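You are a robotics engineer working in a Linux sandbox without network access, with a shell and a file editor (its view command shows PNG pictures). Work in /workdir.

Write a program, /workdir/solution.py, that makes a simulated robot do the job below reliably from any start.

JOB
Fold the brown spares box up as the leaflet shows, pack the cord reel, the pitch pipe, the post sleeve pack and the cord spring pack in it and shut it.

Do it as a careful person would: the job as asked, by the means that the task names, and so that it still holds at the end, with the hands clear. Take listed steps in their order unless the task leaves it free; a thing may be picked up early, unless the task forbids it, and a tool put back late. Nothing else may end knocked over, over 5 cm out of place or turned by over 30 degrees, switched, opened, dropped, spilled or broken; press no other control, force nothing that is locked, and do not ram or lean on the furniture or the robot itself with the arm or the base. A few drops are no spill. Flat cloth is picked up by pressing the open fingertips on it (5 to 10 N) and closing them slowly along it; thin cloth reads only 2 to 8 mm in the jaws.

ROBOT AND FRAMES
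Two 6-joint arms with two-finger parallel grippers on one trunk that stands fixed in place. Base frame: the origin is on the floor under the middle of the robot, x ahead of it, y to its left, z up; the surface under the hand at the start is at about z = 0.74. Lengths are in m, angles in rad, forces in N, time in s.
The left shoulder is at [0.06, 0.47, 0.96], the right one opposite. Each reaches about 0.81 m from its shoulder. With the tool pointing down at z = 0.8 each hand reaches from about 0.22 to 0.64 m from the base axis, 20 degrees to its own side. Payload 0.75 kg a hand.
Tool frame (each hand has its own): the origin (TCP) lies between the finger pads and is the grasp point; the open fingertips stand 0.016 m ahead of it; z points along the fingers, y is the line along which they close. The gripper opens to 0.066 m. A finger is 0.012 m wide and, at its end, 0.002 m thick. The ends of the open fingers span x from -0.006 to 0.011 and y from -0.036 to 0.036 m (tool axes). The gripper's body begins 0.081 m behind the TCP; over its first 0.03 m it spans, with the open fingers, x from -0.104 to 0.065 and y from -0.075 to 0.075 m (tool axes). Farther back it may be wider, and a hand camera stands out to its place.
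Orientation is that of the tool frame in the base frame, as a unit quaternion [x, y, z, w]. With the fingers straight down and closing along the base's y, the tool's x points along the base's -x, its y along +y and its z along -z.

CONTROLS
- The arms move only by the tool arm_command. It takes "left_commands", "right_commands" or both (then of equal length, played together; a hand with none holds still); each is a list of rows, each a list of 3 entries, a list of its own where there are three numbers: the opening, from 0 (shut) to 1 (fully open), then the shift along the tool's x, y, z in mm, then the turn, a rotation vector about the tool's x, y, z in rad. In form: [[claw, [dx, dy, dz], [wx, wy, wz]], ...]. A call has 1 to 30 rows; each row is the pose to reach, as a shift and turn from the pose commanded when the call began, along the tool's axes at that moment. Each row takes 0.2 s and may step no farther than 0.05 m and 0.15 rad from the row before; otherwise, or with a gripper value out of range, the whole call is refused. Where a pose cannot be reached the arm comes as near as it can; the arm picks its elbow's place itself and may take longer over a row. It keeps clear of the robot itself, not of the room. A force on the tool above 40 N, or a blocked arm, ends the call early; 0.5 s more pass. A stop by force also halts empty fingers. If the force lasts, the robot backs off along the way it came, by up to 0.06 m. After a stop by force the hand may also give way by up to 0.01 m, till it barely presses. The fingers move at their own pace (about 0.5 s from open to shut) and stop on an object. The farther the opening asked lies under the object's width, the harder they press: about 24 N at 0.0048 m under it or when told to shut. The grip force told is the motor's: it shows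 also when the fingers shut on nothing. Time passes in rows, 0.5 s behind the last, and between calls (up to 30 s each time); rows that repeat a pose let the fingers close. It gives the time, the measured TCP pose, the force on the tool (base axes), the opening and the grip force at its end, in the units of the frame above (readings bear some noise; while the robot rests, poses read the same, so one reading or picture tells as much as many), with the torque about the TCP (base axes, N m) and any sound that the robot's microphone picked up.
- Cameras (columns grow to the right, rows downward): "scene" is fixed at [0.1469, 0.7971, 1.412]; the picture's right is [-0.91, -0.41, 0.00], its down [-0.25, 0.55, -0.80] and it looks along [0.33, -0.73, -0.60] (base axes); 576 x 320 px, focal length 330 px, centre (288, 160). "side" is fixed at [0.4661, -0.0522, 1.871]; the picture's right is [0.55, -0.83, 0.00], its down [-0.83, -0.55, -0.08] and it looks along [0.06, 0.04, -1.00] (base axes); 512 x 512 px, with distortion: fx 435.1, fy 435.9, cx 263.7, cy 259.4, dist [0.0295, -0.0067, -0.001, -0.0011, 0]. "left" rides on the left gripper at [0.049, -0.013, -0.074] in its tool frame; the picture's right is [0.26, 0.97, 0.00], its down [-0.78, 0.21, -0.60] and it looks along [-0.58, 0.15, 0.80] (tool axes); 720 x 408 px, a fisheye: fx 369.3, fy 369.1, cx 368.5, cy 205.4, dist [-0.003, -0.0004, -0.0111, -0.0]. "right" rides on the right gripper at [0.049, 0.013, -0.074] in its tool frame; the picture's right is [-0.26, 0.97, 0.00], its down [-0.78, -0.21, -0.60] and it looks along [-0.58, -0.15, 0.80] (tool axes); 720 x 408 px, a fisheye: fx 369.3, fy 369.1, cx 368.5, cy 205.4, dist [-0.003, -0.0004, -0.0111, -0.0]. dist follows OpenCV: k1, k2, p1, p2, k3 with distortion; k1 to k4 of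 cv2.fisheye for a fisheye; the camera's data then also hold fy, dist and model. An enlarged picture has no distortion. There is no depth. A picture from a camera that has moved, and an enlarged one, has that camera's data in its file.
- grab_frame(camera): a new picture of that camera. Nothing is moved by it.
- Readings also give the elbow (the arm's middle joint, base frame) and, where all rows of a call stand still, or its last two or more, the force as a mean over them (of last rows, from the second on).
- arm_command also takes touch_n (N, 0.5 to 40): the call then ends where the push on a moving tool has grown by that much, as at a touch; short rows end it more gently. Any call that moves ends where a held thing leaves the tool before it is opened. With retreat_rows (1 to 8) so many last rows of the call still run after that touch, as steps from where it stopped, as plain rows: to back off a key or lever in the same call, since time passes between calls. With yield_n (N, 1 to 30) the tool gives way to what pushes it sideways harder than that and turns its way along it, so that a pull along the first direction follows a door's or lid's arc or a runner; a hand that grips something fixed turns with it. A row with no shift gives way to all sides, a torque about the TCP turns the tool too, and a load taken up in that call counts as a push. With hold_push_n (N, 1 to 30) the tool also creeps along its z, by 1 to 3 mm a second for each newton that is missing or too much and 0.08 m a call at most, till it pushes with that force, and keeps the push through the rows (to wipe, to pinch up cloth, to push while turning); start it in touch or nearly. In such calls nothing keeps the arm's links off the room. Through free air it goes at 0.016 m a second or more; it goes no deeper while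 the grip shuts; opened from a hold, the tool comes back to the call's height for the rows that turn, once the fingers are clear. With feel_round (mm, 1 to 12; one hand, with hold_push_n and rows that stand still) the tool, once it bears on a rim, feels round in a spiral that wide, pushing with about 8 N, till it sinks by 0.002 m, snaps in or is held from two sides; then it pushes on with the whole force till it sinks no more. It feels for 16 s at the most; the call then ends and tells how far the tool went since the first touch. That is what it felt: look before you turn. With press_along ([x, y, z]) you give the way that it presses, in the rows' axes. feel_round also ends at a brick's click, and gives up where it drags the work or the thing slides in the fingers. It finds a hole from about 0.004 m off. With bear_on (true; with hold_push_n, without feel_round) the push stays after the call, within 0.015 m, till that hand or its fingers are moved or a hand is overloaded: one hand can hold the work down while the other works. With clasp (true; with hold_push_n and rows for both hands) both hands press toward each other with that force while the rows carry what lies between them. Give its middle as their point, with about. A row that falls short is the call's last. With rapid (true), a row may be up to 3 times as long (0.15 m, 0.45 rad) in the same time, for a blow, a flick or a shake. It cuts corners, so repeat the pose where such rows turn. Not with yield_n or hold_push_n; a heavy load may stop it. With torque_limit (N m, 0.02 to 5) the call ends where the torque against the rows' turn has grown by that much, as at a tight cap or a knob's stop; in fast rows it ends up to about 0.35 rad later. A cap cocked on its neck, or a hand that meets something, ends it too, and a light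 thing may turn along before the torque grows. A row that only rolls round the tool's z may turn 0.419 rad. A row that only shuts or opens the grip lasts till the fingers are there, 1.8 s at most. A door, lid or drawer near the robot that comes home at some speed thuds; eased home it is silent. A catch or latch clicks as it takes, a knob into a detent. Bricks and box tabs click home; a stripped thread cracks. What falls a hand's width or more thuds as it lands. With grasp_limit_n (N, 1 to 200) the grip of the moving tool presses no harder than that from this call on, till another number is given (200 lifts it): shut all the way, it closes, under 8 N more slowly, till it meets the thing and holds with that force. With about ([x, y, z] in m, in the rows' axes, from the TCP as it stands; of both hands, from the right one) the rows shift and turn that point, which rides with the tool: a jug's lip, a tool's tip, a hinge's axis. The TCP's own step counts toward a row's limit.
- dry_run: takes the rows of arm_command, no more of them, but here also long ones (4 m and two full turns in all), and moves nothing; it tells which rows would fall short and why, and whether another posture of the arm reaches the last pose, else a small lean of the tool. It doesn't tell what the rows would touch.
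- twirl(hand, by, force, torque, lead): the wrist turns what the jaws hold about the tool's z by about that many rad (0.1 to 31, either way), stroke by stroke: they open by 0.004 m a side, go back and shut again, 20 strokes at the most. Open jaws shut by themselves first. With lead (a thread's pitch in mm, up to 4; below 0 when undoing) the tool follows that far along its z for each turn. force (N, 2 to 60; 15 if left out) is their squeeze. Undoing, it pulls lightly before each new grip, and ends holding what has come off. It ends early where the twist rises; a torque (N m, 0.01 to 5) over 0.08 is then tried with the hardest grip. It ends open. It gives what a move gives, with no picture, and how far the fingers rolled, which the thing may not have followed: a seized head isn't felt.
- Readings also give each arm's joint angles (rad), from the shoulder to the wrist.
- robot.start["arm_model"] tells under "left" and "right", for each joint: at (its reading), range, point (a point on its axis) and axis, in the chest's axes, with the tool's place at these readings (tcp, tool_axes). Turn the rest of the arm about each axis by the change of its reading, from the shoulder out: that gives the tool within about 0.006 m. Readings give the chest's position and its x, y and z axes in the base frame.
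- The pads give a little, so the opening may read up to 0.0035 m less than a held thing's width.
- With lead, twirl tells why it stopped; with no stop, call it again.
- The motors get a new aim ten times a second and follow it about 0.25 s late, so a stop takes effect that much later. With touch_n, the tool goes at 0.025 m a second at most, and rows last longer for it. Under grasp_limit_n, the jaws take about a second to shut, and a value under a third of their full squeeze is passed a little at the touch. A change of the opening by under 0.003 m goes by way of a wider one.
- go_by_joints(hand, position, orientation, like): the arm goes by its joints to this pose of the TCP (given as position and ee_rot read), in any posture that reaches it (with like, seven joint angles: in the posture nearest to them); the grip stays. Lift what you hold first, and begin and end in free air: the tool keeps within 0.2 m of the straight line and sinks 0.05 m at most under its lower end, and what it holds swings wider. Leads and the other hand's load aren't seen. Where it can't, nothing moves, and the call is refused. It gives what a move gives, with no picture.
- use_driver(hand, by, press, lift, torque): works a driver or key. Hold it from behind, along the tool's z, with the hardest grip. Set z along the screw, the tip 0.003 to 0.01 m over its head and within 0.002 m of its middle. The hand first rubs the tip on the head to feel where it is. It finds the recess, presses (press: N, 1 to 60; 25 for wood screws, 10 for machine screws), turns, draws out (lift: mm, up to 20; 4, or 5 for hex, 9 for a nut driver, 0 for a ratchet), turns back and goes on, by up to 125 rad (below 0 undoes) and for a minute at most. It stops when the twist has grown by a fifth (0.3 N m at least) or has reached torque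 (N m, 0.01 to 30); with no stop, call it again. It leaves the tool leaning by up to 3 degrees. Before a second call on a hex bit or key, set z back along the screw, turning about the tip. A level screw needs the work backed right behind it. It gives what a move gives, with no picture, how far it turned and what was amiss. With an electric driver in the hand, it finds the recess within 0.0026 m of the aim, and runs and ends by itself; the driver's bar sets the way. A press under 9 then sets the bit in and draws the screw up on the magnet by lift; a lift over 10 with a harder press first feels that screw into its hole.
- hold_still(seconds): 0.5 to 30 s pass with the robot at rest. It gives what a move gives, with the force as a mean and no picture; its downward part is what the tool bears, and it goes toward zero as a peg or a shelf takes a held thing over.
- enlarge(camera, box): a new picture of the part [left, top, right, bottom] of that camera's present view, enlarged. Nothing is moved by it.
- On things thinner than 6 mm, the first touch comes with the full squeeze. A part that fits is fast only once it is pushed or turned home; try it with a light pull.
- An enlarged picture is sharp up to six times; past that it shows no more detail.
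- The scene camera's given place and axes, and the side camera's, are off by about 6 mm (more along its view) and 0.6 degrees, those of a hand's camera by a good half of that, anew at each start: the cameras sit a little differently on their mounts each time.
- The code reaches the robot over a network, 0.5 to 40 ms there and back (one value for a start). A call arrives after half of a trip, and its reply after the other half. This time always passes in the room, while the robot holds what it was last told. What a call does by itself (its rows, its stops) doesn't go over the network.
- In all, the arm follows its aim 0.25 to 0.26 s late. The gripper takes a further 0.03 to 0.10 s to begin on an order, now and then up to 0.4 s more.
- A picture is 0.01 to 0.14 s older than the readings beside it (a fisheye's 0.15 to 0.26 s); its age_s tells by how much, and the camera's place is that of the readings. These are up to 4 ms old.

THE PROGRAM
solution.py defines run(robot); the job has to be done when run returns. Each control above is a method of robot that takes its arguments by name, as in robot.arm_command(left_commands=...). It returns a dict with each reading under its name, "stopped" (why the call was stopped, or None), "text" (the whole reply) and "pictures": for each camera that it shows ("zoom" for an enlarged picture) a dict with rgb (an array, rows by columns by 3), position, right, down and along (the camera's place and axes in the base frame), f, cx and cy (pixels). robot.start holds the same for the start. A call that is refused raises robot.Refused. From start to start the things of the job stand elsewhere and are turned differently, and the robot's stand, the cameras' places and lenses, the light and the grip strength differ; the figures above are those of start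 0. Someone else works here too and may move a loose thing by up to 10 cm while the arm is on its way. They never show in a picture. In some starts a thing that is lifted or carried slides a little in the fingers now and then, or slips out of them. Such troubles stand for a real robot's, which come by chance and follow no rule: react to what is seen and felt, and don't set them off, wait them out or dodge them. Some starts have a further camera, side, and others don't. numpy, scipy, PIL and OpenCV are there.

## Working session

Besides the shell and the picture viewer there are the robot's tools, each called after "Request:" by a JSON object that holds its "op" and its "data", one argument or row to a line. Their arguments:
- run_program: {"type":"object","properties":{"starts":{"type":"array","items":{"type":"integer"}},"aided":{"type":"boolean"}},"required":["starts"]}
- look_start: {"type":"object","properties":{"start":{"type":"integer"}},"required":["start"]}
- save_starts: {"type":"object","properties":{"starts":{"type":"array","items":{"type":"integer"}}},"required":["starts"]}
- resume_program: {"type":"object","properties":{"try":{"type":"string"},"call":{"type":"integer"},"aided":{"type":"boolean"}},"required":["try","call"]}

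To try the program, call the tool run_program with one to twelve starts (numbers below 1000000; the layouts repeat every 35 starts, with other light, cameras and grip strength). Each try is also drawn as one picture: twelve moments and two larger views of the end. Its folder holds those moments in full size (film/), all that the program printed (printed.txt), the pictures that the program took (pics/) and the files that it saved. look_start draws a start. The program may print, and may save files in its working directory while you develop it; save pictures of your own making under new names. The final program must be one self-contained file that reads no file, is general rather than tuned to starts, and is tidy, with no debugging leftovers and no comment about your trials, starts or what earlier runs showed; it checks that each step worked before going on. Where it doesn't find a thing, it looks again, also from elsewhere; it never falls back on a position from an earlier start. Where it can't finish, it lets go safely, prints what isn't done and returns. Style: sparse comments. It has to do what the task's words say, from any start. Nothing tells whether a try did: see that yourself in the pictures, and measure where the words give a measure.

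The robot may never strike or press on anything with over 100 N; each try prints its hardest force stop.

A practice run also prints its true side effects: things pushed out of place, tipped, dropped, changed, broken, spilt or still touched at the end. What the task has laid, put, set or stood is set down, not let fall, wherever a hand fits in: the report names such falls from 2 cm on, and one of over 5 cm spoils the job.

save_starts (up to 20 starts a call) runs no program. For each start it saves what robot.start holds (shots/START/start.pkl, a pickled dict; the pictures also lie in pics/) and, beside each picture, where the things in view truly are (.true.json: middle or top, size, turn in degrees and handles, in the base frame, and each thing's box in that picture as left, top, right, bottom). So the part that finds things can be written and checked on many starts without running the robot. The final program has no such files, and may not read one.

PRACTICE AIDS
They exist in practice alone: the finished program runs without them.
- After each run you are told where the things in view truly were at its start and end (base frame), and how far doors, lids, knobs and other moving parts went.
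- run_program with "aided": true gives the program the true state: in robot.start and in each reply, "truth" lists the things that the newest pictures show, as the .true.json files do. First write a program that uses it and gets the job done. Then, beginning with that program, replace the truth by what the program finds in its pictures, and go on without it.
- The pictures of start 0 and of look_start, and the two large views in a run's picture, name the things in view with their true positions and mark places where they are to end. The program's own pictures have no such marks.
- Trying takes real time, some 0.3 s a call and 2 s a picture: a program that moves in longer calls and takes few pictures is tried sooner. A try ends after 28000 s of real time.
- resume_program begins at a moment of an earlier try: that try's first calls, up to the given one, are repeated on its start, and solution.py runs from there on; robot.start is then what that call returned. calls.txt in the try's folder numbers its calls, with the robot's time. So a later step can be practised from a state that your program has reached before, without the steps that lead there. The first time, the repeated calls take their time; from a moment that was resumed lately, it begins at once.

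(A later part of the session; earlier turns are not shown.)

```bash
cd /workdir && cat src/a_base.py src/b_arm.py
```

```text
import re
from functools import cached_property, partial
from itertools import product

import cv2
import numpy as np
from scipy.ndimage import map_coordinates
from scipy.spatial.distance import cdist
from scipy.spatial.transform import Rotation

A = np.array
MM = 1e-3
TABLE = 0.74
CARD = 0.003
X, Y, Z = np.eye(3)
rad = np.radians


class Failed(Exception):
    """A step that cannot go on as planned."""


class Stopped(Failed):
    """A move that the robot broke off."""


def unit(v):
    v = np.asarray(v, float)
    return v / np.linalg.norm(v)


def cross(a, b):
    return A([a[1] * b[2] - a[2] * b[1], a[2] * b[0] - a[0] * b[2], a[0] * b[1] - a[1] * b[0]])


def rot(v):
    return cv2.Rodrigues(np.asarray(v, float))[0]


def log_rot(R):
    return Rotation.from_matrix(R).as_rotvec()


def rot_y(a):
    c, s = np.cos(a), np.sin(a)
    return A([[c, 0, s], [0, 1, 0], [-s, 0, c]])


def rot_z(a):
    c, s = np.cos(a), np.sin(a)
    return A([[c, -s, 0], [s, c, 0], [0, 0, 1]])


def wrap(a):
    return (a + np.pi) % (2 * np.pi) - np.pi


def bearing(way):
    return np.degrees(np.arctan2(way[1], way[0]))


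def frame(z, y):
    z = unit(z)
    y = unit(np.asarray(y, float) - z * (z @ y))
    return np.column_stack([cross(y, z), y, z])


def leaning(heading, lean, roll=0.0):
    """Fingers lean towards a heading, from straight down (degrees)."""
    return rot_z(rad(heading)) @ rot_y(-rad(lean)) @ np.diag([-1.0, 1, -1]) @ rot_z(rad(roll))


# ---------------------------------------------------------------- arms

UPPER, FORE, HAND, ELBOW_BEND = 0.3059, 0.3, 0.1997, 0.1974
TIP = A([0.003, 0.0, 0.016])
Q_LOW = A([-3.0, -1.75, 0.45, -2.6, 0.2, -2.95])
Q_HIGH = A([3.0, 1.19, 3.0, 2.6, 2.15, 2.95])
STIFFNESS = A([150.0, 200.0, 200.0, 40.0, 60.0, 20.0])
PLAY = A([[2.3, 13, 7, 2, 1.5, 3], [-2.3, -19.5, -7, -2, -4, -3]]) * 1e-3
FULL_OPEN = 0.066
# fingers, rail, both cameras and wrist, as spans in mm from the fingertips
BLOCKS = [((-15, 15), (-45, 45), (-75, -30)), ((-25, 22), (-75, 75), (-130, -97)), ((-107, -55), (-22, 22), (-145, -105)),
          ((27, 62), (-30, 30), (-125, -88)), ((-28, 25), (-30, 30), (-235, -130))]
BODY = A([p for block in BLOCKS for p in product(*(np.linspace(a, b, 2 + (b - a) // 30) for a, b in block))]) * MM


class Arm:
    """Poses are those of the shut fingertips, corrected by the calibration."""

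    def __init__(self, name):
        self.name = name
        self.side = 1 if name == 'left' else -1
        self.shoulder = A([0.06, 0.47 * self.side, 0.96])
        self.signs = A([-1, 1, 1, -1, 1, -1]) if name == 'left' else np.ones(6)
        self.errors = np.zeros(16)
        self.trim = np.zeros((2, 6))

    def chain(self, q):
        base = rot_z(q[0])
        elbow = self.shoulder + base @ rot_y(q[1] + ELBOW_BEND)[:, 2] * UPPER
        fore = base @ rot_y(q[1] + q[2])
        wrist = elbow + fore[:, 2] * FORE
        rolled = fore @ rot_z(q[3])
        R = rolled @ rot_y(q[4]) @ rot_z(q[5])
        points = [self.shoulder, self.shoulder, elbow, wrist, wrist, wrist]
        axes = [Z, base[:, 1], base[:, 1], fore[:, 2], rolled[:, 1], R[:, 2]]
        return wrist + R[:, 2] * HAND, R, points, axes

    def tip(self, q):
        p, R = self.chain(q)[:2]
        return p + R @ TIP, R

    def body(self, q):
        p, R = self.tip(q)
        return BODY @ R.T + p

    def jacobian(self, q):
        p, R, points, axes = self.chain(q)
        p = p + R @ TIP
        return A([[*cross(a, p - o), *a] for o, a in zip(points, axes)]).T

    def solve(self, p, R):
        """Joints for a pose, with the wrist bent downward; None if there are none."""
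        w = p - R @ (TIP + Z * HAND) - self.shoulder
        r = np.hypot(w[0], w[1])
        c = (r * r + w[2] ** 2 - UPPER ** 2 - FORE ** 2) / (2 * UPPER * FORE)
        if abs(c) > 1:
            return None
        bend = np.arccos(c)
        q0 = np.arctan2(w[1], w[0])
        q1 = np.arctan2(r, w[2]) - np.arctan2(FORE * np.sin(bend), UPPER + FORE * c) - ELBOW_BEND
        q2 = bend + ELBOW_BEND
        M = (rot_z(q0) @ rot_y(q1 + q2)).T @ R
        q = A([q0, q1, q2, np.arctan2(M[1, 2], M[0, 2]), np.arccos(min(M[2, 2], 1)), np.arctan2(M[2, 1], -M[2, 0])])
        return q if np.all(q > Q_LOW) and np.all(q < Q_HIGH) else None

    def joints_at(self, p, R, near):
        q = near.copy()
        for _ in range(3):
            at, turn = self.tip(q)
            J = self.jacobian(q) * A([1, 1, 1, 0.2, 0.2, 0.2])[:, None]
            miss = np.r_[p - at, 0.2 * log_rot(R @ turn.T)]
            q += np.linalg.solve(J.T @ J + 1e-4 * np.eye(6), J.T @ miss)
        return q

    def load(self, q):
        _, R, points, axes = self.chain(q)
        elbow, wrist = points[2], points[3]
        masses = [(elbow, 0.8), ((elbow + wrist) / 2, 0.9), (wrist, 0.3), (wrist + R @ [-0.015, 0, 0.1], 0.7)]
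        return A([sum(-9.81 * m * cross(at - points[j], Z) @ axes[j] for at, m in masses[first:])
                  for j, first in ((1, 0), (2, 1), (3, 3), (4, 3))]) - [7, 3.5, 0, 0]

    def offset(self, q, errors=None, load=None):
        errors = self.errors if errors is None else errors
        d = errors[:6].copy()
        d[1:5] += errors[6:10] * (self.load(q) if load is None else load)
        return d

    def read(self, reply):
        R = Rotation.from_quat(reply[self.name + '_ee_rot']).as_matrix()
        p = A(reply[self.name + '_position'])
        self.told = p, R
        near = A(reply[self.name + '_joint angles'])[[0, 1, 3, 4, 5, 6]] * self.signs
        self.motors = self.joints_at(p + R @ TIP, R, near)
        self.width = reply[self.name + '_grip_width']
        self.squeeze = reply.get(self.name + '_finger_force', 0)
        self.felt = A(reply[self.name + '_contact_force'])

    @property
    def q(self):
        return self.motors + self.offset(self.motors)

    @property
    def pose(self):
        return self.tip(self.q)

    def rest_here(self):
        self.command, self.aim_q, self.aim = self.told, self.q, self.pose
        self.force, self.way = np.zeros(3), np.zeros(6)

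    def correct(self, errors):
        self.aim_q = self.aim_q + self.offset(self.aim_q, errors) - self.offset(self.aim_q)
        self.aim, self.errors = self.tip(self.aim_q), errors

    def command_for(self, q, force):
        """Motor aim that brings the joints to q through friction, pressing with force."""
        step = q - self.aim_q
        self.way = np.clip(self.way + step / 0.002, -1, 1)
        self.aim_q = q
        up, down = PLAY + self.trim
        lead = (up + down) / 2 + self.way * (up - down) / 2
        press = self.jacobian(q)[:3].T @ force / STIFFNESS
        return self.chain(q - self.offset(q) + lead + press)[:2]


class Goal:
    def __init__(self, p=None, R=None, grip=None, force=None):
        self.p, self.R, self.grip, self.force = p, R, grip, force


class Rig:
    def __init__(self, robot):
        self.robot, self.clicks = robot, 0
        self.errors = {name: np.zeros(len(spread)) for name, spread in SPREADS.items()}
        self.scene = View(robot.start['pictures']['scene'], 'scene', None, self.errors['scene'])
        self.left, self.right = self.arms = Arm('left'), Arm('right')
        for arm in self.arms:
            arm.read(robot.start)
            arm.grip = min(1.0, arm.width / FULL_OPEN)
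            arm.rest_here()

    def call(self, name, **arguments):
        reply = getattr(self.robot, name)(**arguments)
        if 'left_position' in reply:
            for arm in self.arms:
                arm.read(reply)
        self.clicks += reply['text'].count('click')
        return reply

    def rows(self, paths, speed):
        """Cuts the straight pieces between goals into rows of equal number for all arms."""
        now = {a: (*a.aim, a.grip, a.force, a.aim_q) for a in paths}
        rows = {a: [] for a in paths}
        for k in range(max(map(len, paths.values()))):
            ends, n = {}, 1
            for a, path in paths.items():
                g = path[k] if k < len(path) else Goal()
                given = (g.p, g.R, g.grip, g.force)
                p, R, grip, force = (old if new is None else new for old, new in zip(now[a], given))
                turn = log_rot(now[a][1].T @ R)
                ends[a] = A(p, float), turn, grip, A(force, float)
                way = np.linalg.norm(p - now[a][0]) + np.linalg.norm(force - now[a][3]) * MM
                n = max(n, way / (0.2 * speed), np.linalg.norm(turn) / min(0.13, 1.6 * speed))
            n = int(np.ceil(n))
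            for a in paths:
                p0, R0, _, f0, _ = now[a]
                p, turn, grip, force = ends[a]
                for s in np.arange(1, n + 1) / n:
                    at, R = p0 + (p - p0) * s, R0 @ rot(turn * s)
                    q = a.solve(at, R)
                    if q is None:
                        raise Failed(f'the {a.name} hand does not reach {at.round(3)}')
                    now[a] = (at, R, grip, f0 + (force - f0) * s, q)
                    rows[a].append(now[a])
        return rows

    @staticmethod
    def small_steps(commands):
        steps = {a: [] for a in commands}
        last = {a: a.command for a in commands}
        for row in zip(*commands.values()):
            new = dict(zip(commands, row))
            turns = {a: log_rot(last[a][1].T @ new[a][1]) for a in new}
            n = int(np.ceil(max(max(np.linalg.norm(new[a][0] - last[a][0]) / 0.049,
                                    np.linalg.norm(turns[a]) / 0.148, 0.1) for a in new)))
            for a, (p, _, grip) in new.items():
                steps[a] += [(last[a][0] + (p - last[a][0]) * s, last[a][1] @ rot(turns[a] * s), grip)
                             for s in np.arange(1, n + 1) / n]
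            last = new
        return steps

    def play(self, rows, carrying=False, **options):
        """Card that gives way under a finger does not end the move."""
        commands = {a: [(*a.command_for(q, force), grip) for _, _, grip, force, q in rows[a]] for a in rows}
        for a in rows:
            p, R, a.grip, a.force, _ = rows[a][-1]
            a.aim = p, R
        for _ in range(40):
            commands = self.small_steps(commands)
            total = len(next(iter(commands.values())))
            if not total:
                break
            done = int(np.ceil(total / np.ceil(total / 22)))
            arguments = {}
            for a, path in commands.items():
                p0, R0 = a.command
                arguments[a.name + '_commands'] = [[float(grip), (R0.T @ (p - p0) / MM).tolist(), log_rot(R0.T @ R).tolist()]
                                                   for p, R, grip in path[:done]]
                a.command = path[done - 1][:2]
            reply = self.call('arm_command', **arguments, **options)
            stopped = reply['stopped']
            if stopped and 'left the tool' in stopped and not carrying:
                done = int(re.search(r'in row (\d+)', reply['text']).group(1)) - 1
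                for a in self.arms:
                    commands.setdefault(a, [(*a.command, a.grip)] * total)
                    a.command = a.told
            elif stopped or 'hand out of reach' in reply['text']:
                for a in self.arms:
                    a.rest_here()
                raise Stopped(stopped or 'a hand fell short')
            commands = {a: path[done:] for a, path in commands.items()}

    def move(self, paths, speed=0.15, wait=0, **options):
        rows = self.rows(paths, speed)
        for a in rows:
            rows[a] += rows[a][-1:] * wait
        self.play(rows, **options)

    def go(self, arm, p=None, R=None, grip=None, force=None, **options):
        self.move({arm: [Goal(p, R, grip, force)]}, **options)

    def swing(self, goals, wait=0):
        """In free air: goes to the goals by the joints. One hand waits if the two would come close."""
        steps = {}
        for a, g in goals.items():
            q = a.solve(g.p, g.R)
            if q is None:
                raise Failed(f'the {a.name} hand does not reach {g.p.round(3)}')
            n = max(np.linalg.norm(g.p - a.aim[0]) / 0.045, np.abs(q - a.aim_q).max() / 0.12, 1)
            steps[a] = np.linspace(a.aim_q, q, int(np.ceil(n)) + 1)
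            a.trim[:] = 0
        longest = max(map(len, steps.values()))

        def timed(late, delay):
            return {a: [s[np.clip(k - delay * (a is late), 0, len(s) - 1)] for k in range(1, longest + delay + wait)]
                    for a, s in steps.items()}

        def room(path):
            return min(0.04, *(cdist(*map(Arm.body, path, row)).min() for row in zip(*path.values())))

        path = timed(None, 0)
        if len(goals) > 1 and room(path) < 0.04:
            path = max([path] + [timed(a, delay) for delay in (longest // 2, longest) for a in goals], key=room)
        grips = {a: a.grip if g.grip is None else g.grip for a, g in goals.items()}
        self.play({a: [(*a.tip(q), grips[a], np.zeros(3), q) for q in path[a]] for a in goals})

    def rise(self, *arms, height=0.1):
        low = [a for a in arms if a.aim[0][2] < TABLE + height - 0.01]
        if low:
            self.move({a: [Goal(force=np.zeros(3)), Goal(A([*a.aim[0][:2], TABLE + height]))] for a in low})

    def travel(self, goals, height=0.1):
        """Up, across and straight down to the goals."""
        self.rise(*goals, height=height)
        self.swing({a: Goal(A([*g.p[:2], max(g.p[2], TABLE + height)]), g.R, g.grip) for a, g in goals.items()})
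        self.move({a: [Goal(g.p)] for a, g in goals.items()})

    def settle(self, *arms, within=0.0012):
        """In free air: takes out what friction has left between aim and pose."""
        for _ in range(3):
            off = [a for a in arms if np.linalg.norm(a.pose[0] - a.aim[0]) > within]
            if not off:
                break
            for a in off:
                miss = a.aim_q - a.q
                stuck = np.abs(miss) > 0.0012
                a.trim += np.where(stuck & (miss * a.way > 0), [np.maximum(miss, 0), np.minimum(miss, 0)], 0) * 0.8
                a.way = np.where(stuck, np.sign(miss), a.way)
            self.move({a: [Goal()] for a in off}, wait=1)

    def make_up(self, arm, way, most=6):
        """Pushes on along way, by at most that many newtons, till the hand reads as far as it was aimed."""
        for _ in range(3):
            more = min(most, (arm.aim[0] - arm.pose[0]) @ way * 500)
            if more < 0.6:
                break
            most -= more
            self.go(arm, force=arm.force + way * more, speed=0.03, wait=1)

    def let_go(self, height):
        """Opens what is shut on something, rises, and sets the commanded poses anew."""
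        moves = [{a: [Goal(grip=min(1, a.width / FULL_OPEN + 0.25), force=0 * Z)] * 3} for a in self.arms if a.width > 0.0012]
        moves += [{a: [Goal(A([*a.aim[0][:2], z]), force=0 * Z)]} for a in sorted(self.arms, key=lambda a: -a.aim[0][2])
                  for z in np.arange(a.aim[0][2] + 0.05, TABLE + height + 0.05, 0.05)]
        for move in moves:
            try:
                self.move(move, speed=0.1)
            except Failed:
                continue
        for a in self.arms:
            p, R = a.told
            try:
                self.call('go_by_joints', hand=a.name, position=p.tolist(), orientation=Rotation.from_matrix(R).as_quat().tolist(),
                          like=np.insert(a.motors * a.signs, 2, 0).tolist())
            except self.robot.Refused:
                pass
            a.rest_here()
            a.command = p, R

    def look(self, arm):
        picture = self.call('grab_frame', camera=arm.name)['pictures'][arm.name]
        return View(picture, arm.name, arm, arm.errors)

    def overview(self, points):
        """The part of the scene camera's picture that holds the points, enlarged."""
        uv, size = self.scene.project(points), self.scene.card.shape[::-1]
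        low, high = np.clip(uv.min(0), 0, A(size) - 40), np.clip(uv.max(0), 40, size)
        picture = self.call('enlarge', camera='scene', box=[int(v) for v in (*low, *high)])['pictures']['zoom']
        return View(picture, 'scene', None, self.errors['scene'])

    def look_from(self, goals):
        self.swing(goals, wait=2)
        return [self.look(a) for a in goals]
```

```bash
cd /workdir && cat src/c_box.py src/d_view.py
```

```text
# ---------------------------------------------------------------- the box

def mirrored(half):
    return half + [(-x, y) for x, y in half[::-1]]


# parent, a point of the crease, the way out from it, and the outline, all in mm on the flat blank
PANELS = {
    'base': (None, None, None, mirrored([(96.5, -86.6), (96.5, 86.6)])),
    'front_wall': ('base', (0, -86.6), (0, -1), mirrored([(97.8, -137.5), (97.8, -86.6)])),
    'wall_top': ('front_wall', (0, -137.5), (0, -1), mirrored([(93.6, -144.3), (93.6, -137.5)])),
    'inner_wall': ('wall_top', (0, -144.3), (0, -1), mirrored([
        (35.8, -193.3), (37.9, -196.1), (68.8, -196.1), (70.8, -193.3), (90.7, -193.3), (93.3, -144.3)])),
    'back_wall': ('base', (0, 86.6), (0, 1), mirrored([(96.5, 86.6), (96.2, 137.5)])),
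    'lid': ('back_wall', (0, 137.5), (0, 1), mirrored([(92, 137.5), (92, 300.5)])),
    'flap': ('lid', (0, 300.5), (0, 1), mirrored([(86.6, 300.5), (75, 342.5)])),
}
SIDES = {1: 'far', -1: 'near'}
for _s, _name in SIDES.items():
    for _part, _parent, _crease, _out, _outline in (
            ('side', 'base', (96.5, 0), (1, 0), [(96.5, -83.3), (147.3, -83.3), (147.3, 83.3), (96.5, 83.3)]),
            ('front_ear', _name + '_side', (0, -83.3), (0, -1),
             [(99.7, -142.3), (135.4, -142.3), (145.3, -122.3), (145.3, -83.3), (99.7, -83.3)]),
            ('back_ear', _name + '_side', (0, 83.3), (0, 1),
             [(99.7, 83.3), (145.3, 83.3), (145.3, 121.5), (135.4, 141.2), (99.7, 141.2)]),
            ('wing', 'lid', (92, 0), (1, 0), [(92, 144), (100.1, 145.2), (109, 151.2), (117.2, 160.5), (126.1, 173.9),
                                              (134.5, 190.6), (134.5, 276.5), (92, 293.3)])):
        PANELS[f'{_name}_{_part}'] = (_parent, A(_crease) * [_s, 1], A(_out) * [_s, 1], (A(_outline) * [_s, 1])[::_s])
INDEX = {name: k for k, name in enumerate(PANELS)}


def borders(step, phase):
    """Points along the borders of all panels: their panels, places and directions."""
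    rows = []
    for k, (*_, outline) in enumerate(PANELS.values()):
        corners = A(outline, float)
        for a, b in zip(corners, np.roll(corners, -1, 0)):
            n = int(np.ceil(np.linalg.norm(b - a) / step - phase))
            rows += [(k, *(a + (b - a) * (i + phase) / n), 1.5, *unit(b - a), 0) for i in range(n)]
    rows = A(rows)
    return rows[:, 0].astype(int), rows[:, 1:4], rows[:, 4:]


CORNERS, EDGES = borders(50, 0), borders(6, 0.5)


class Box:
    """Box axes, in mm: x towards the side that starts far from the robot, y towards the lid, z up from the table.

    The state is x, y and yaw in the base frame, then the angle of each panel's crease in degrees."""

    def __init__(self, state, mirror=None):
        self.state = np.r_[state, np.zeros(3 + len(PANELS) - len(state))]
        self.pose = self.state[:3]
        self.mirror = mirror or (1 if np.cos(state[2]) > 0 else -1)

    def __getitem__(self, panel):
        return self.state[3 + INDEX[panel]]

    def changed(self, by):
        return Box(self.state + by, self.mirror)

    def placed(self, pose):
        return Box(np.r_[pose, self.state[3:]], self.mirror)

    def bent(self, **angles):
        return Box([*self.pose, *(angles.get(name, self[name]) for name in PANELS)], self.mirror)

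    def moved_to(self, x, y, turn):
        """At x, with y counted towards the front wall and the far side turned that way by turn."""
        yaw = (0 if self.mirror > 0 else np.pi) - self.mirror * rad(turn)
        return self.placed([x, -self.mirror * y, self.pose[2] + wrap(yaw - self.pose[2])])

    def along(self, x, y, z=0.0):
        return rot_z(self.pose[2]) @ [self.mirror * x, y, z]

    def at(self, x, y, z=0.0):
        return A([*self.pose[:2], TABLE]) + self.along(x, y, z) * MM

    def local(self, p):
        return (p - self.at(0, 0)) @ rot_z(self.pose[2]) * [self.mirror, 1, 1] / MM

    def leaning(self, heading, lean):
        return leaning(bearing(self.along(np.cos(rad(heading)), np.sin(rad(heading)))), lean)

    @cached_property
    def frames(self):
        """For each panel, the matrix and shift that take points of the flat blank to the base frame."""
        turns, shifts = [rot_z(self.pose[2]) * [self.mirror, 1, 1] * MM], [self.at(0, 0)]
        for name, (parent, crease, out, _) in list(PANELS.items())[1:]:
            M, shift = turns[INDEX[parent]], shifts[INDEX[parent]]
            turn, crease = rot(A([out[1], -out[0], 0]) * rad(self[name])), A([*crease, 1.5])
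            turns.append(M @ turn)
            shifts.append(shift + M @ (crease - turn @ crease))
        return A(turns), A(shifts)

    def points(self, panels, places):
        return np.einsum('...ij,...j->...i', self.frames[0][panels], places) + self.frames[1][panels]

    def on(self, panel, x, y, z=1.5):
        return self.points(INDEX[panel], A([x, y, z], float))

    def way(self, panel, x, y, z=0.0):
        return unit(self.frames[0][INDEX[panel]] @ [x, y, z])

    def outlines(self):
        return self.points(*CORNERS[:2])


def painted(outlines, shape):
    """The mask of all panels, from their outlines in pixels."""
    mask = np.zeros(shape, np.uint8)
    for corners in np.split(np.round(outlines * 16).astype(np.int32), np.flatnonzero(np.diff(CORNERS[0])) + 1):
        cv2.fillPoly(mask, [corners], 1, shift=4)
    return mask


# ---------------------------------------------------------------- seeing

COARSE = 3


class View:
    """A picture with its camera. Colours are counted from that of the green table."""

    def __init__(self, picture, name, arm, errors):
        self.name, self.arm, self.data = name, arm, picture
        u, _, vt = np.linalg.svd(np.column_stack([picture['right'], picture['down'], picture['along']]))
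        self.mount = A(picture['position'], float), u @ vt
        if arm is not None:
            self.motors, self.load = arm.motors.copy(), arm.load(arm.motors)
            p, R = arm.chain(self.motors)[:2]
            self.mount = R.T @ (self.mount[0] - p), R.T @ self.mount[1]
        self.place(errors)

        image = picture['rgb'].astype(np.float32)
        soft = cv2.GaussianBlur(image, (0, 0), 1.0) + 3
        warm, yellow, bright = np.log(soft[..., 0] / soft[..., 1]), np.log(soft[..., 1] / soft[..., 2]), soft.max(2)
        green = (warm < -0.14) & (yellow > 0.06) & (bright > 55)
        usual = [np.median(c[green]) for c in (warm, yellow, bright)] if green.mean() > 0.01 else [-0.25, 0.21, 130]
        self.warm, self.yellow, self.bright = warm - usual[0], yellow - usual[1], bright / usual[2]
        self.table = (self.warm < 0.13) & (np.abs(self.yellow) < 0.17) & (self.bright > 0.42) & (self.bright < 1.5)
        self.card = (self.warm > 0.27) & (self.warm < 0.75) & (self.yellow > 0.02) & (self.yellow < 0.45) & (self.bright > 0.5)
        self.pale = (self.bright > 1.15) & (self.yellow < 0) & (self.warm < 0.33)
        self.tan = cv2.GaussianBlur(2 * image[..., 0] - image[..., 1] * np.exp(usual[0] + 0.2), (0, 0), 0.6) / usual[2]
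        votes = self.card.astype(np.float32) - (self.table | self.pale)
        self.votes = cv2.resize(votes, None, fx=1 / COARSE, fy=1 / COARSE, interpolation=cv2.INTER_AREA)

    def pose_with(self, errors):
        if self.arm is None:
            return self.mount[0] + errors[:3], rot(errors[3:]) @ self.mount[1]
        p, R = self.arm.chain(self.motors + self.arm.offset(self.motors, errors, self.load))[:2]
        return p + R @ (self.mount[0] + errors[10:13]), R @ rot(errors[13:16]) @ self.mount[1]

    def place(self, errors):
        self.p, self.R = self.pose_with(errors)

    def project(self, points, pose=None):
        p, R = pose or (self.p, self.R)
        v, d = (points - p) @ R, self.data
        r = np.hypot(v[..., 0], v[..., 1]) + 1e-12
        t = np.minimum(np.arctan2(r, v[..., 2]), 1.35)
        scale = (t * np.polyval([*d['dist'][::-1], 1], t * t) if d.get('model') == 'fisheye' else np.tan(t)) / r
        return np.stack([d['f'] * v[..., 0] * scale + d['cx'], d.get('fy', d['f']) * v[..., 1] * scale + d['cy']], -1)

    def covered(self, box):
        """The coarse votes under the box's silhouette, each weighted by its pixel's area there."""
        mask = painted((self.project(box.outlines()) - (COARSE - 1) / 2) / COARSE, self.votes.shape)
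        return self.votes[mask > 0]

    def pixel(self, p):
        return np.linalg.norm(p - self.p) / self.data['f']


def sample(image, uv, order=0):
    return map_coordinates(image, [uv[..., 1], uv[..., 0]], order=order)


def climb(score, x, steps, halvings):
    best = score(x)
    for _ in range(halvings):
        better = True
        while better:
            better = False
            for step in (*steps, *-steps):
                while (new := score(x + step)) > best:
                    best, x, better = new, x + step, True
        steps = steps / 2
    return x, best


def gauss_newton(residuals, x, spread, scale):
    """Robust fit; spread is the standard deviation of a zero-mean prior on x."""
    for _ in range(2):
        r = residuals(x)
        J = np.column_stack([(residuals(x + d) - r) / 1e-5 for d in np.eye(len(x)) * 1e-5])
        w = 1 / (1 + (r / scale) ** 2) / scale ** 2
        x = x - np.linalg.solve(J.T @ (J * w[:, None]) + np.diag(1 / spread ** 2), J.T @ (w * r) + x / spread ** 2)
    return x


class Edges:
    """Where a view shows the step from card to table, sought across the expected silhouette."""

    def __init__(self, view, box, reach):
        panels, places, along = EDGES
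        points = box.points(panels, places)
        sight = view.p - points
        facing = np.sum(box.frames[0][panels, :, 2] * sight, 1) / np.linalg.norm(sight, axis=1) / MM
        places = places + np.sign(facing)[:, None] * Z * 1.5
        uv, ahead, outside = (view.project(box.points(panels, places + d)) for d in (0, along, np.cross(along, Z)))
        n = (ahead - uv)[:, ::-1] * [1, -1] / (np.linalg.norm(ahead - uv, axis=1)[:, None] + 1e-9)
        n *= np.sign(np.sum(n * (outside - uv), 1))[:, None]
        mask = painted(view.project(box.outlines()), view.card.shape)
        free = np.flatnonzero((np.abs(facing) > 0.12) & (sample(mask, uv + 4 * n) + sample(mask, uv + 8 * n) == 0))

        s = np.arange(-reach - 8, reach + 8.1, 0.5)
        line = uv[free, None] + n[free, None] * s[None, :, None]
        card, table, tan = sample(view.card, line), sample(view.table, line), sample(view.tan, line, 1)
        k = np.arange(16, len(s) - 16)
        drop = tan[:, k - 2] - tan[:, k + 2]
        likely = drop * (card[:, k - 6] & table[:, k + 14])
        best = likely.argmax(1)
        i = np.flatnonzero((likely.max(1) > 0.12) & (best > 0) & (best < len(k) - 1))
        a, b, c = (drop[i, best[i] + d] for d in (-1, 0, 1))
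        shift = s[k][best[i]] + np.clip(0.25 * (a - c) / (a - 2 * b + c - 1e-9), -0.5, 0.5)
        i = free[i]
        self.view, self.panels, self.places, self.n = view, panels[i], places[i], n[i]
        self.uv = uv[i] + n[i] * shift[:, None]

    def misses(self, box, pose=None, shift=0):
        return np.sum((self.view.project(box.points(self.panels, self.places), pose) + shift - self.uv) * self.n, 1)


ARM_SPREAD = A([0.015] * 3 + [0.03] * 3 + [0.002, 0.003, 0.005, 0.005] + [0.003] * 3 + [0.007] * 3)
SPREADS = {'left': ARM_SPREAD, 'right': ARM_SPREAD, 'scene': A([0.008] * 3 + [0.01] * 3)}


def calibrate(views, box, errors, reaches):
    """Fits the flat blank's place and the errors of joints and cameras to its outline in all views."""
    spread = np.concatenate([[0.05, 0.05, 0.2], *SPREADS.values()])
    ends = np.cumsum([3, *map(len, SPREADS.values())])
    part = {name: slice(a, b) for name, a, b in zip(SPREADS, ends, ends[1:])}
    x = np.concatenate([np.zeros(3), *(errors[name] for name in SPREADS)])

    def residuals(x):
        moved = box.placed(box.pose + x[:3])
        return np.concatenate([e.misses(moved, e.view.pose_with(x[part[e.view.name]])) for e in edges])

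    for reach in reaches:
        edges = [Edges(v, box.placed(box.pose + x[:3]), reach) for v in views]
        x = gauss_newton(residuals, x, spread, max(1.0, reach / 5))
        for v in views:
            v.place(x[part[v.name]])
    return box.placed(box.pose + x[:3]), {name: x[part[name]] for name in SPREADS}, np.abs(residuals(x))


def overlap(views, box):
    return sum(v.covered(box).sum() * v.pixel(box.at(0, 0)) ** 2 for v in views)


def misfit(views, box):
    """The share of the silhouette that shows the table rather than card."""
    votes = np.concatenate([v.covered(box) for v in views])
    return (np.sum(votes < -0.9) + 20) / (np.sum(np.abs(votes) > 0.9) + 20)


def roughly(views, box, loose=()):
    """Moves the box and its loose creases till it covers the most card and the least table."""
    def score(b):
        if not all(-70 * ('ear' in name or name == 'flap') - 3 <= b[name] <= 125 for name in loose):
            return -np.inf
        return overlap(views, b) - 1e-6 * np.abs(b.state - expected)[3:].sum()

    expected, one = box.state, np.eye(len(box.state))
    steps = [one[0] * 0.012, one[1] * 0.012, one[2] * 0.05]
    box = box.changed(climb(lambda by: score(box.changed(by)), 0 * one[0], A(steps), 2)[0])
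    for name in loose:
        k = 3 + INDEX[name]
        box = max([box] + [box.bent(**{name: a}) for a in range(-60, 121, 10)], key=score)
        steps += [one[k] * 8] + [(one[k] - one[3 + INDEX[child]]) * 8 for child in loose if PANELS[child][0] == name]
    return box.changed(climb(lambda by: score(box.changed(by)), 0 * one[0], A(steps), 3)[0])


def exactly(views, box, loose=()):
    """Fits the box to the edges; each view may sit a pixel off."""
    creases = [6.0 if name in loose else 1.0 if abs(box[name]) > 2 else 1e-3 for name in PANELS]
    spread, n = np.r_[0.01, 0.01, 0.05, creases, [0.6] * 2 * len(views)], len(box.state)
    x = np.zeros(len(spread))

    def residuals(x):
        moved = box.changed(x[:n])
        return np.concatenate([e.misses(moved, shift=shift) for e, shift in zip(edges, x[n:].reshape(-1, 2))])

    for reach in 10, 6, 4:
        edges = [Edges(v, box.changed(x[:n]), reach) for v in views]
        x = gauss_newton(residuals, x, spread, max(1.0, reach / 4))
    return box.changed(x[:n]), np.abs(residuals(x))


def ear_angle(views, box, ear):
    """The angle at which the dark cut edge on top of a standing ear is best seen."""
    side, end = (1 if 'far' in ear else -1), (1 if 'back' in ear else -1)
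    y = np.arange(92.0, 140.0, 2.0)
    places = np.column_stack([side * np.interp(y, [122, 142], [145.3, 135.4]), end * y, 1.5 + 0 * y])

    def seen(angle):
        points, total = box.bent(**{ear: angle}).points(INDEX[ear], places), 0
        for v in views:
            uv = v.project(points)
            n = np.gradient(uv, axis=0)[:, ::-1] * [1, -1]
            n *= (2 + 0.0015 / v.pixel(points[0])) / np.linalg.norm(n, axis=1)[:, None]
            line, *beside = (sample(v.bright, uv + n * s, 1) + 1e-3 for s in (0, 1, -1))
            clear = np.min([sample(v.card | v.table, uv + n * s) for s in (1.5, -1.5)], 0)
            total += np.sum(clear * np.clip(np.log(np.sqrt(beside[0] * beside[1]) / line), -0.3, 0.4))
        return total

    angles = np.arange(-60, 131, 1.5)
    scores = A([seen(a) for a in angles])
    return angles[scores.argmax()], scores


CELL = 0.004
GRID = np.stack(np.meshgrid(np.arange(0.1, 0.9, CELL), np.arange(-0.76, 0.76, CELL), [TABLE], indexing='ij'), -1)[:, :, 0]


def from_above(views, shows, height=0.0):
    """Which cells of the table any view shows as asked."""
    return np.any([sample(shows(v), v.project(GRID + Z * height)) for v in views], 0)


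def cells(points):
    return np.round((A(points) - GRID[0, 0])[..., 1::-1] / CELL).astype(np.int32)


def ring(inner, outer):
    r = np.hypot(*np.mgrid[-14:15, -14:15]) * CELL
    kernel = (r >= inner) & (r < outer)
    return lambda mask: cv2.filter2D(mask.astype(np.float32), -1, kernel / kernel.sum(), borderType=cv2.BORDER_CONSTANT)


def find_box(views, box):
    """Looks for a box of this shape all over the table."""
    card = from_above(views, lambda v: v.card) & ~from_above(views, lambda v: v.table | v.pale)
    card = cv2.blur((card & (GRID[..., 0] < 0.7)).astype(np.float32), (51, 51))
    middle = GRID[card >= 0.9 * card.max()].mean(0)
    tries = [Box(np.r_[0, 0, yaw, box.state[3:]]) for yaw in rad(np.arange(5, 360, 20))]
    tries = [b.placed([*(middle - b.outlines().mean(0))[:2], b.pose[2]]) for b in tries]
    score = partial(overlap, views)
    tries = [roughly(views, b) for mirror in (1, -1) for b in sorted((b for b in tries if b.mirror == mirror), key=score)[-2:]]
    return max(tries, key=score)


class Item:
    def __init__(self, name, size, colour):
        self.name, self.size, self.colour = name, A(size) * MM, colour
        self.round = size[0] == size[1]
        self.p, self.yaw, self.packed = None, 0.0, False

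    def corners(self, x, y, yaw):
        turns = np.arange(20) * np.pi / 10
        outline = np.c_[np.cos(turns), np.sin(turns)] if self.round else A([[1, 1], [-1, 1], [-1, -1], [1, -1]])
        return A([[(*corner, z) for corner in outline / 2] for z in (0.1, 1)]) * self.size @ rot_z(yaw).T + [x, y, TABLE]

    def find(self, views):
        """Looks for its colour with table or card around it, then fits its shape."""
        ground = from_above(views, lambda v: v.table | v.card, self.size[2])
        shown = from_above(views, COLOURS[self.colour], self.size[2]) & ~ground
        radius = self.size[0] / 2
        share, around = ring(0, radius * 0.85)(shown), ring(radius + 0.008, radius + 0.02)(ground)
        score = share * around
        if score.max() < (0.5 if self.colour == 'black' else 0.12):
            return False
        p = GRID[np.unravel_index(score.argmax(), score.shape)]
        patches = []
        for v in views:
            u, w = v.project(p + Z * self.size[2]).astype(int)
            half = int(0.07 / v.pixel(p))
            if 0 < u < v.card.shape[1] and 0 < w < v.card.shape[0]:
                part = np.s_[max(w - half, 0):w + half, max(u - half, 0):u + half]
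                votes = 1.0 * (COLOURS[self.colour](v) | v.pale & ~v.table)[part] - (v.table | v.card)[part]
                patches.append((v, votes, [part[1].start, part[0].start]))

        def covered(x):
            total, corners = 0, self.corners(*x)
            for v, votes, origin in patches:
                uv = np.round((v.project(corners) - origin) * 16).astype(np.int32)
                for outline in cv2.convexHull(uv.reshape(-1, 2)), uv[1]:
                    total += np.sum(votes * cv2.fillConvexPoly(np.zeros(votes.shape, np.uint8), outline, 1, shift=4))
            return total

        seeds = [A([*p[:2], yaw]) for yaw in ([0] if self.round else rad(np.arange(0, 180, 20)))]
        steps = np.diag([0.004, 0.004, 0.14])[:3 - self.round]
        x = climb(covered, max(seeds, key=covered), steps, 4)[0]
        self.p, self.yaw = A([*x[:2], TABLE]), x[2]
        return True


COLOURS = {
    'black': lambda v: (v.bright < 0.6) & (v.warm > 0.08) & ~v.card & ~v.table,
    'red': lambda v: v.warm > 0.8,
    'yellow': lambda v: (v.yellow > 0.45) & (v.warm > 0.15) & (v.warm < 0.6) & (v.bright > 0.6),
    'blue': lambda v: (v.yellow < -0.4) & (v.warm < 0.1) & (v.bright > 0.45),
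}
ITEMS = [('cord reel', (50, 50, 22), 'black'), ('pitch pipe', (53, 53, 18), 'red'),
         ('post sleeve pack', (70, 42, 20), 'yellow'), ('cord spring pack', (62, 36, 18), 'blue')]
```

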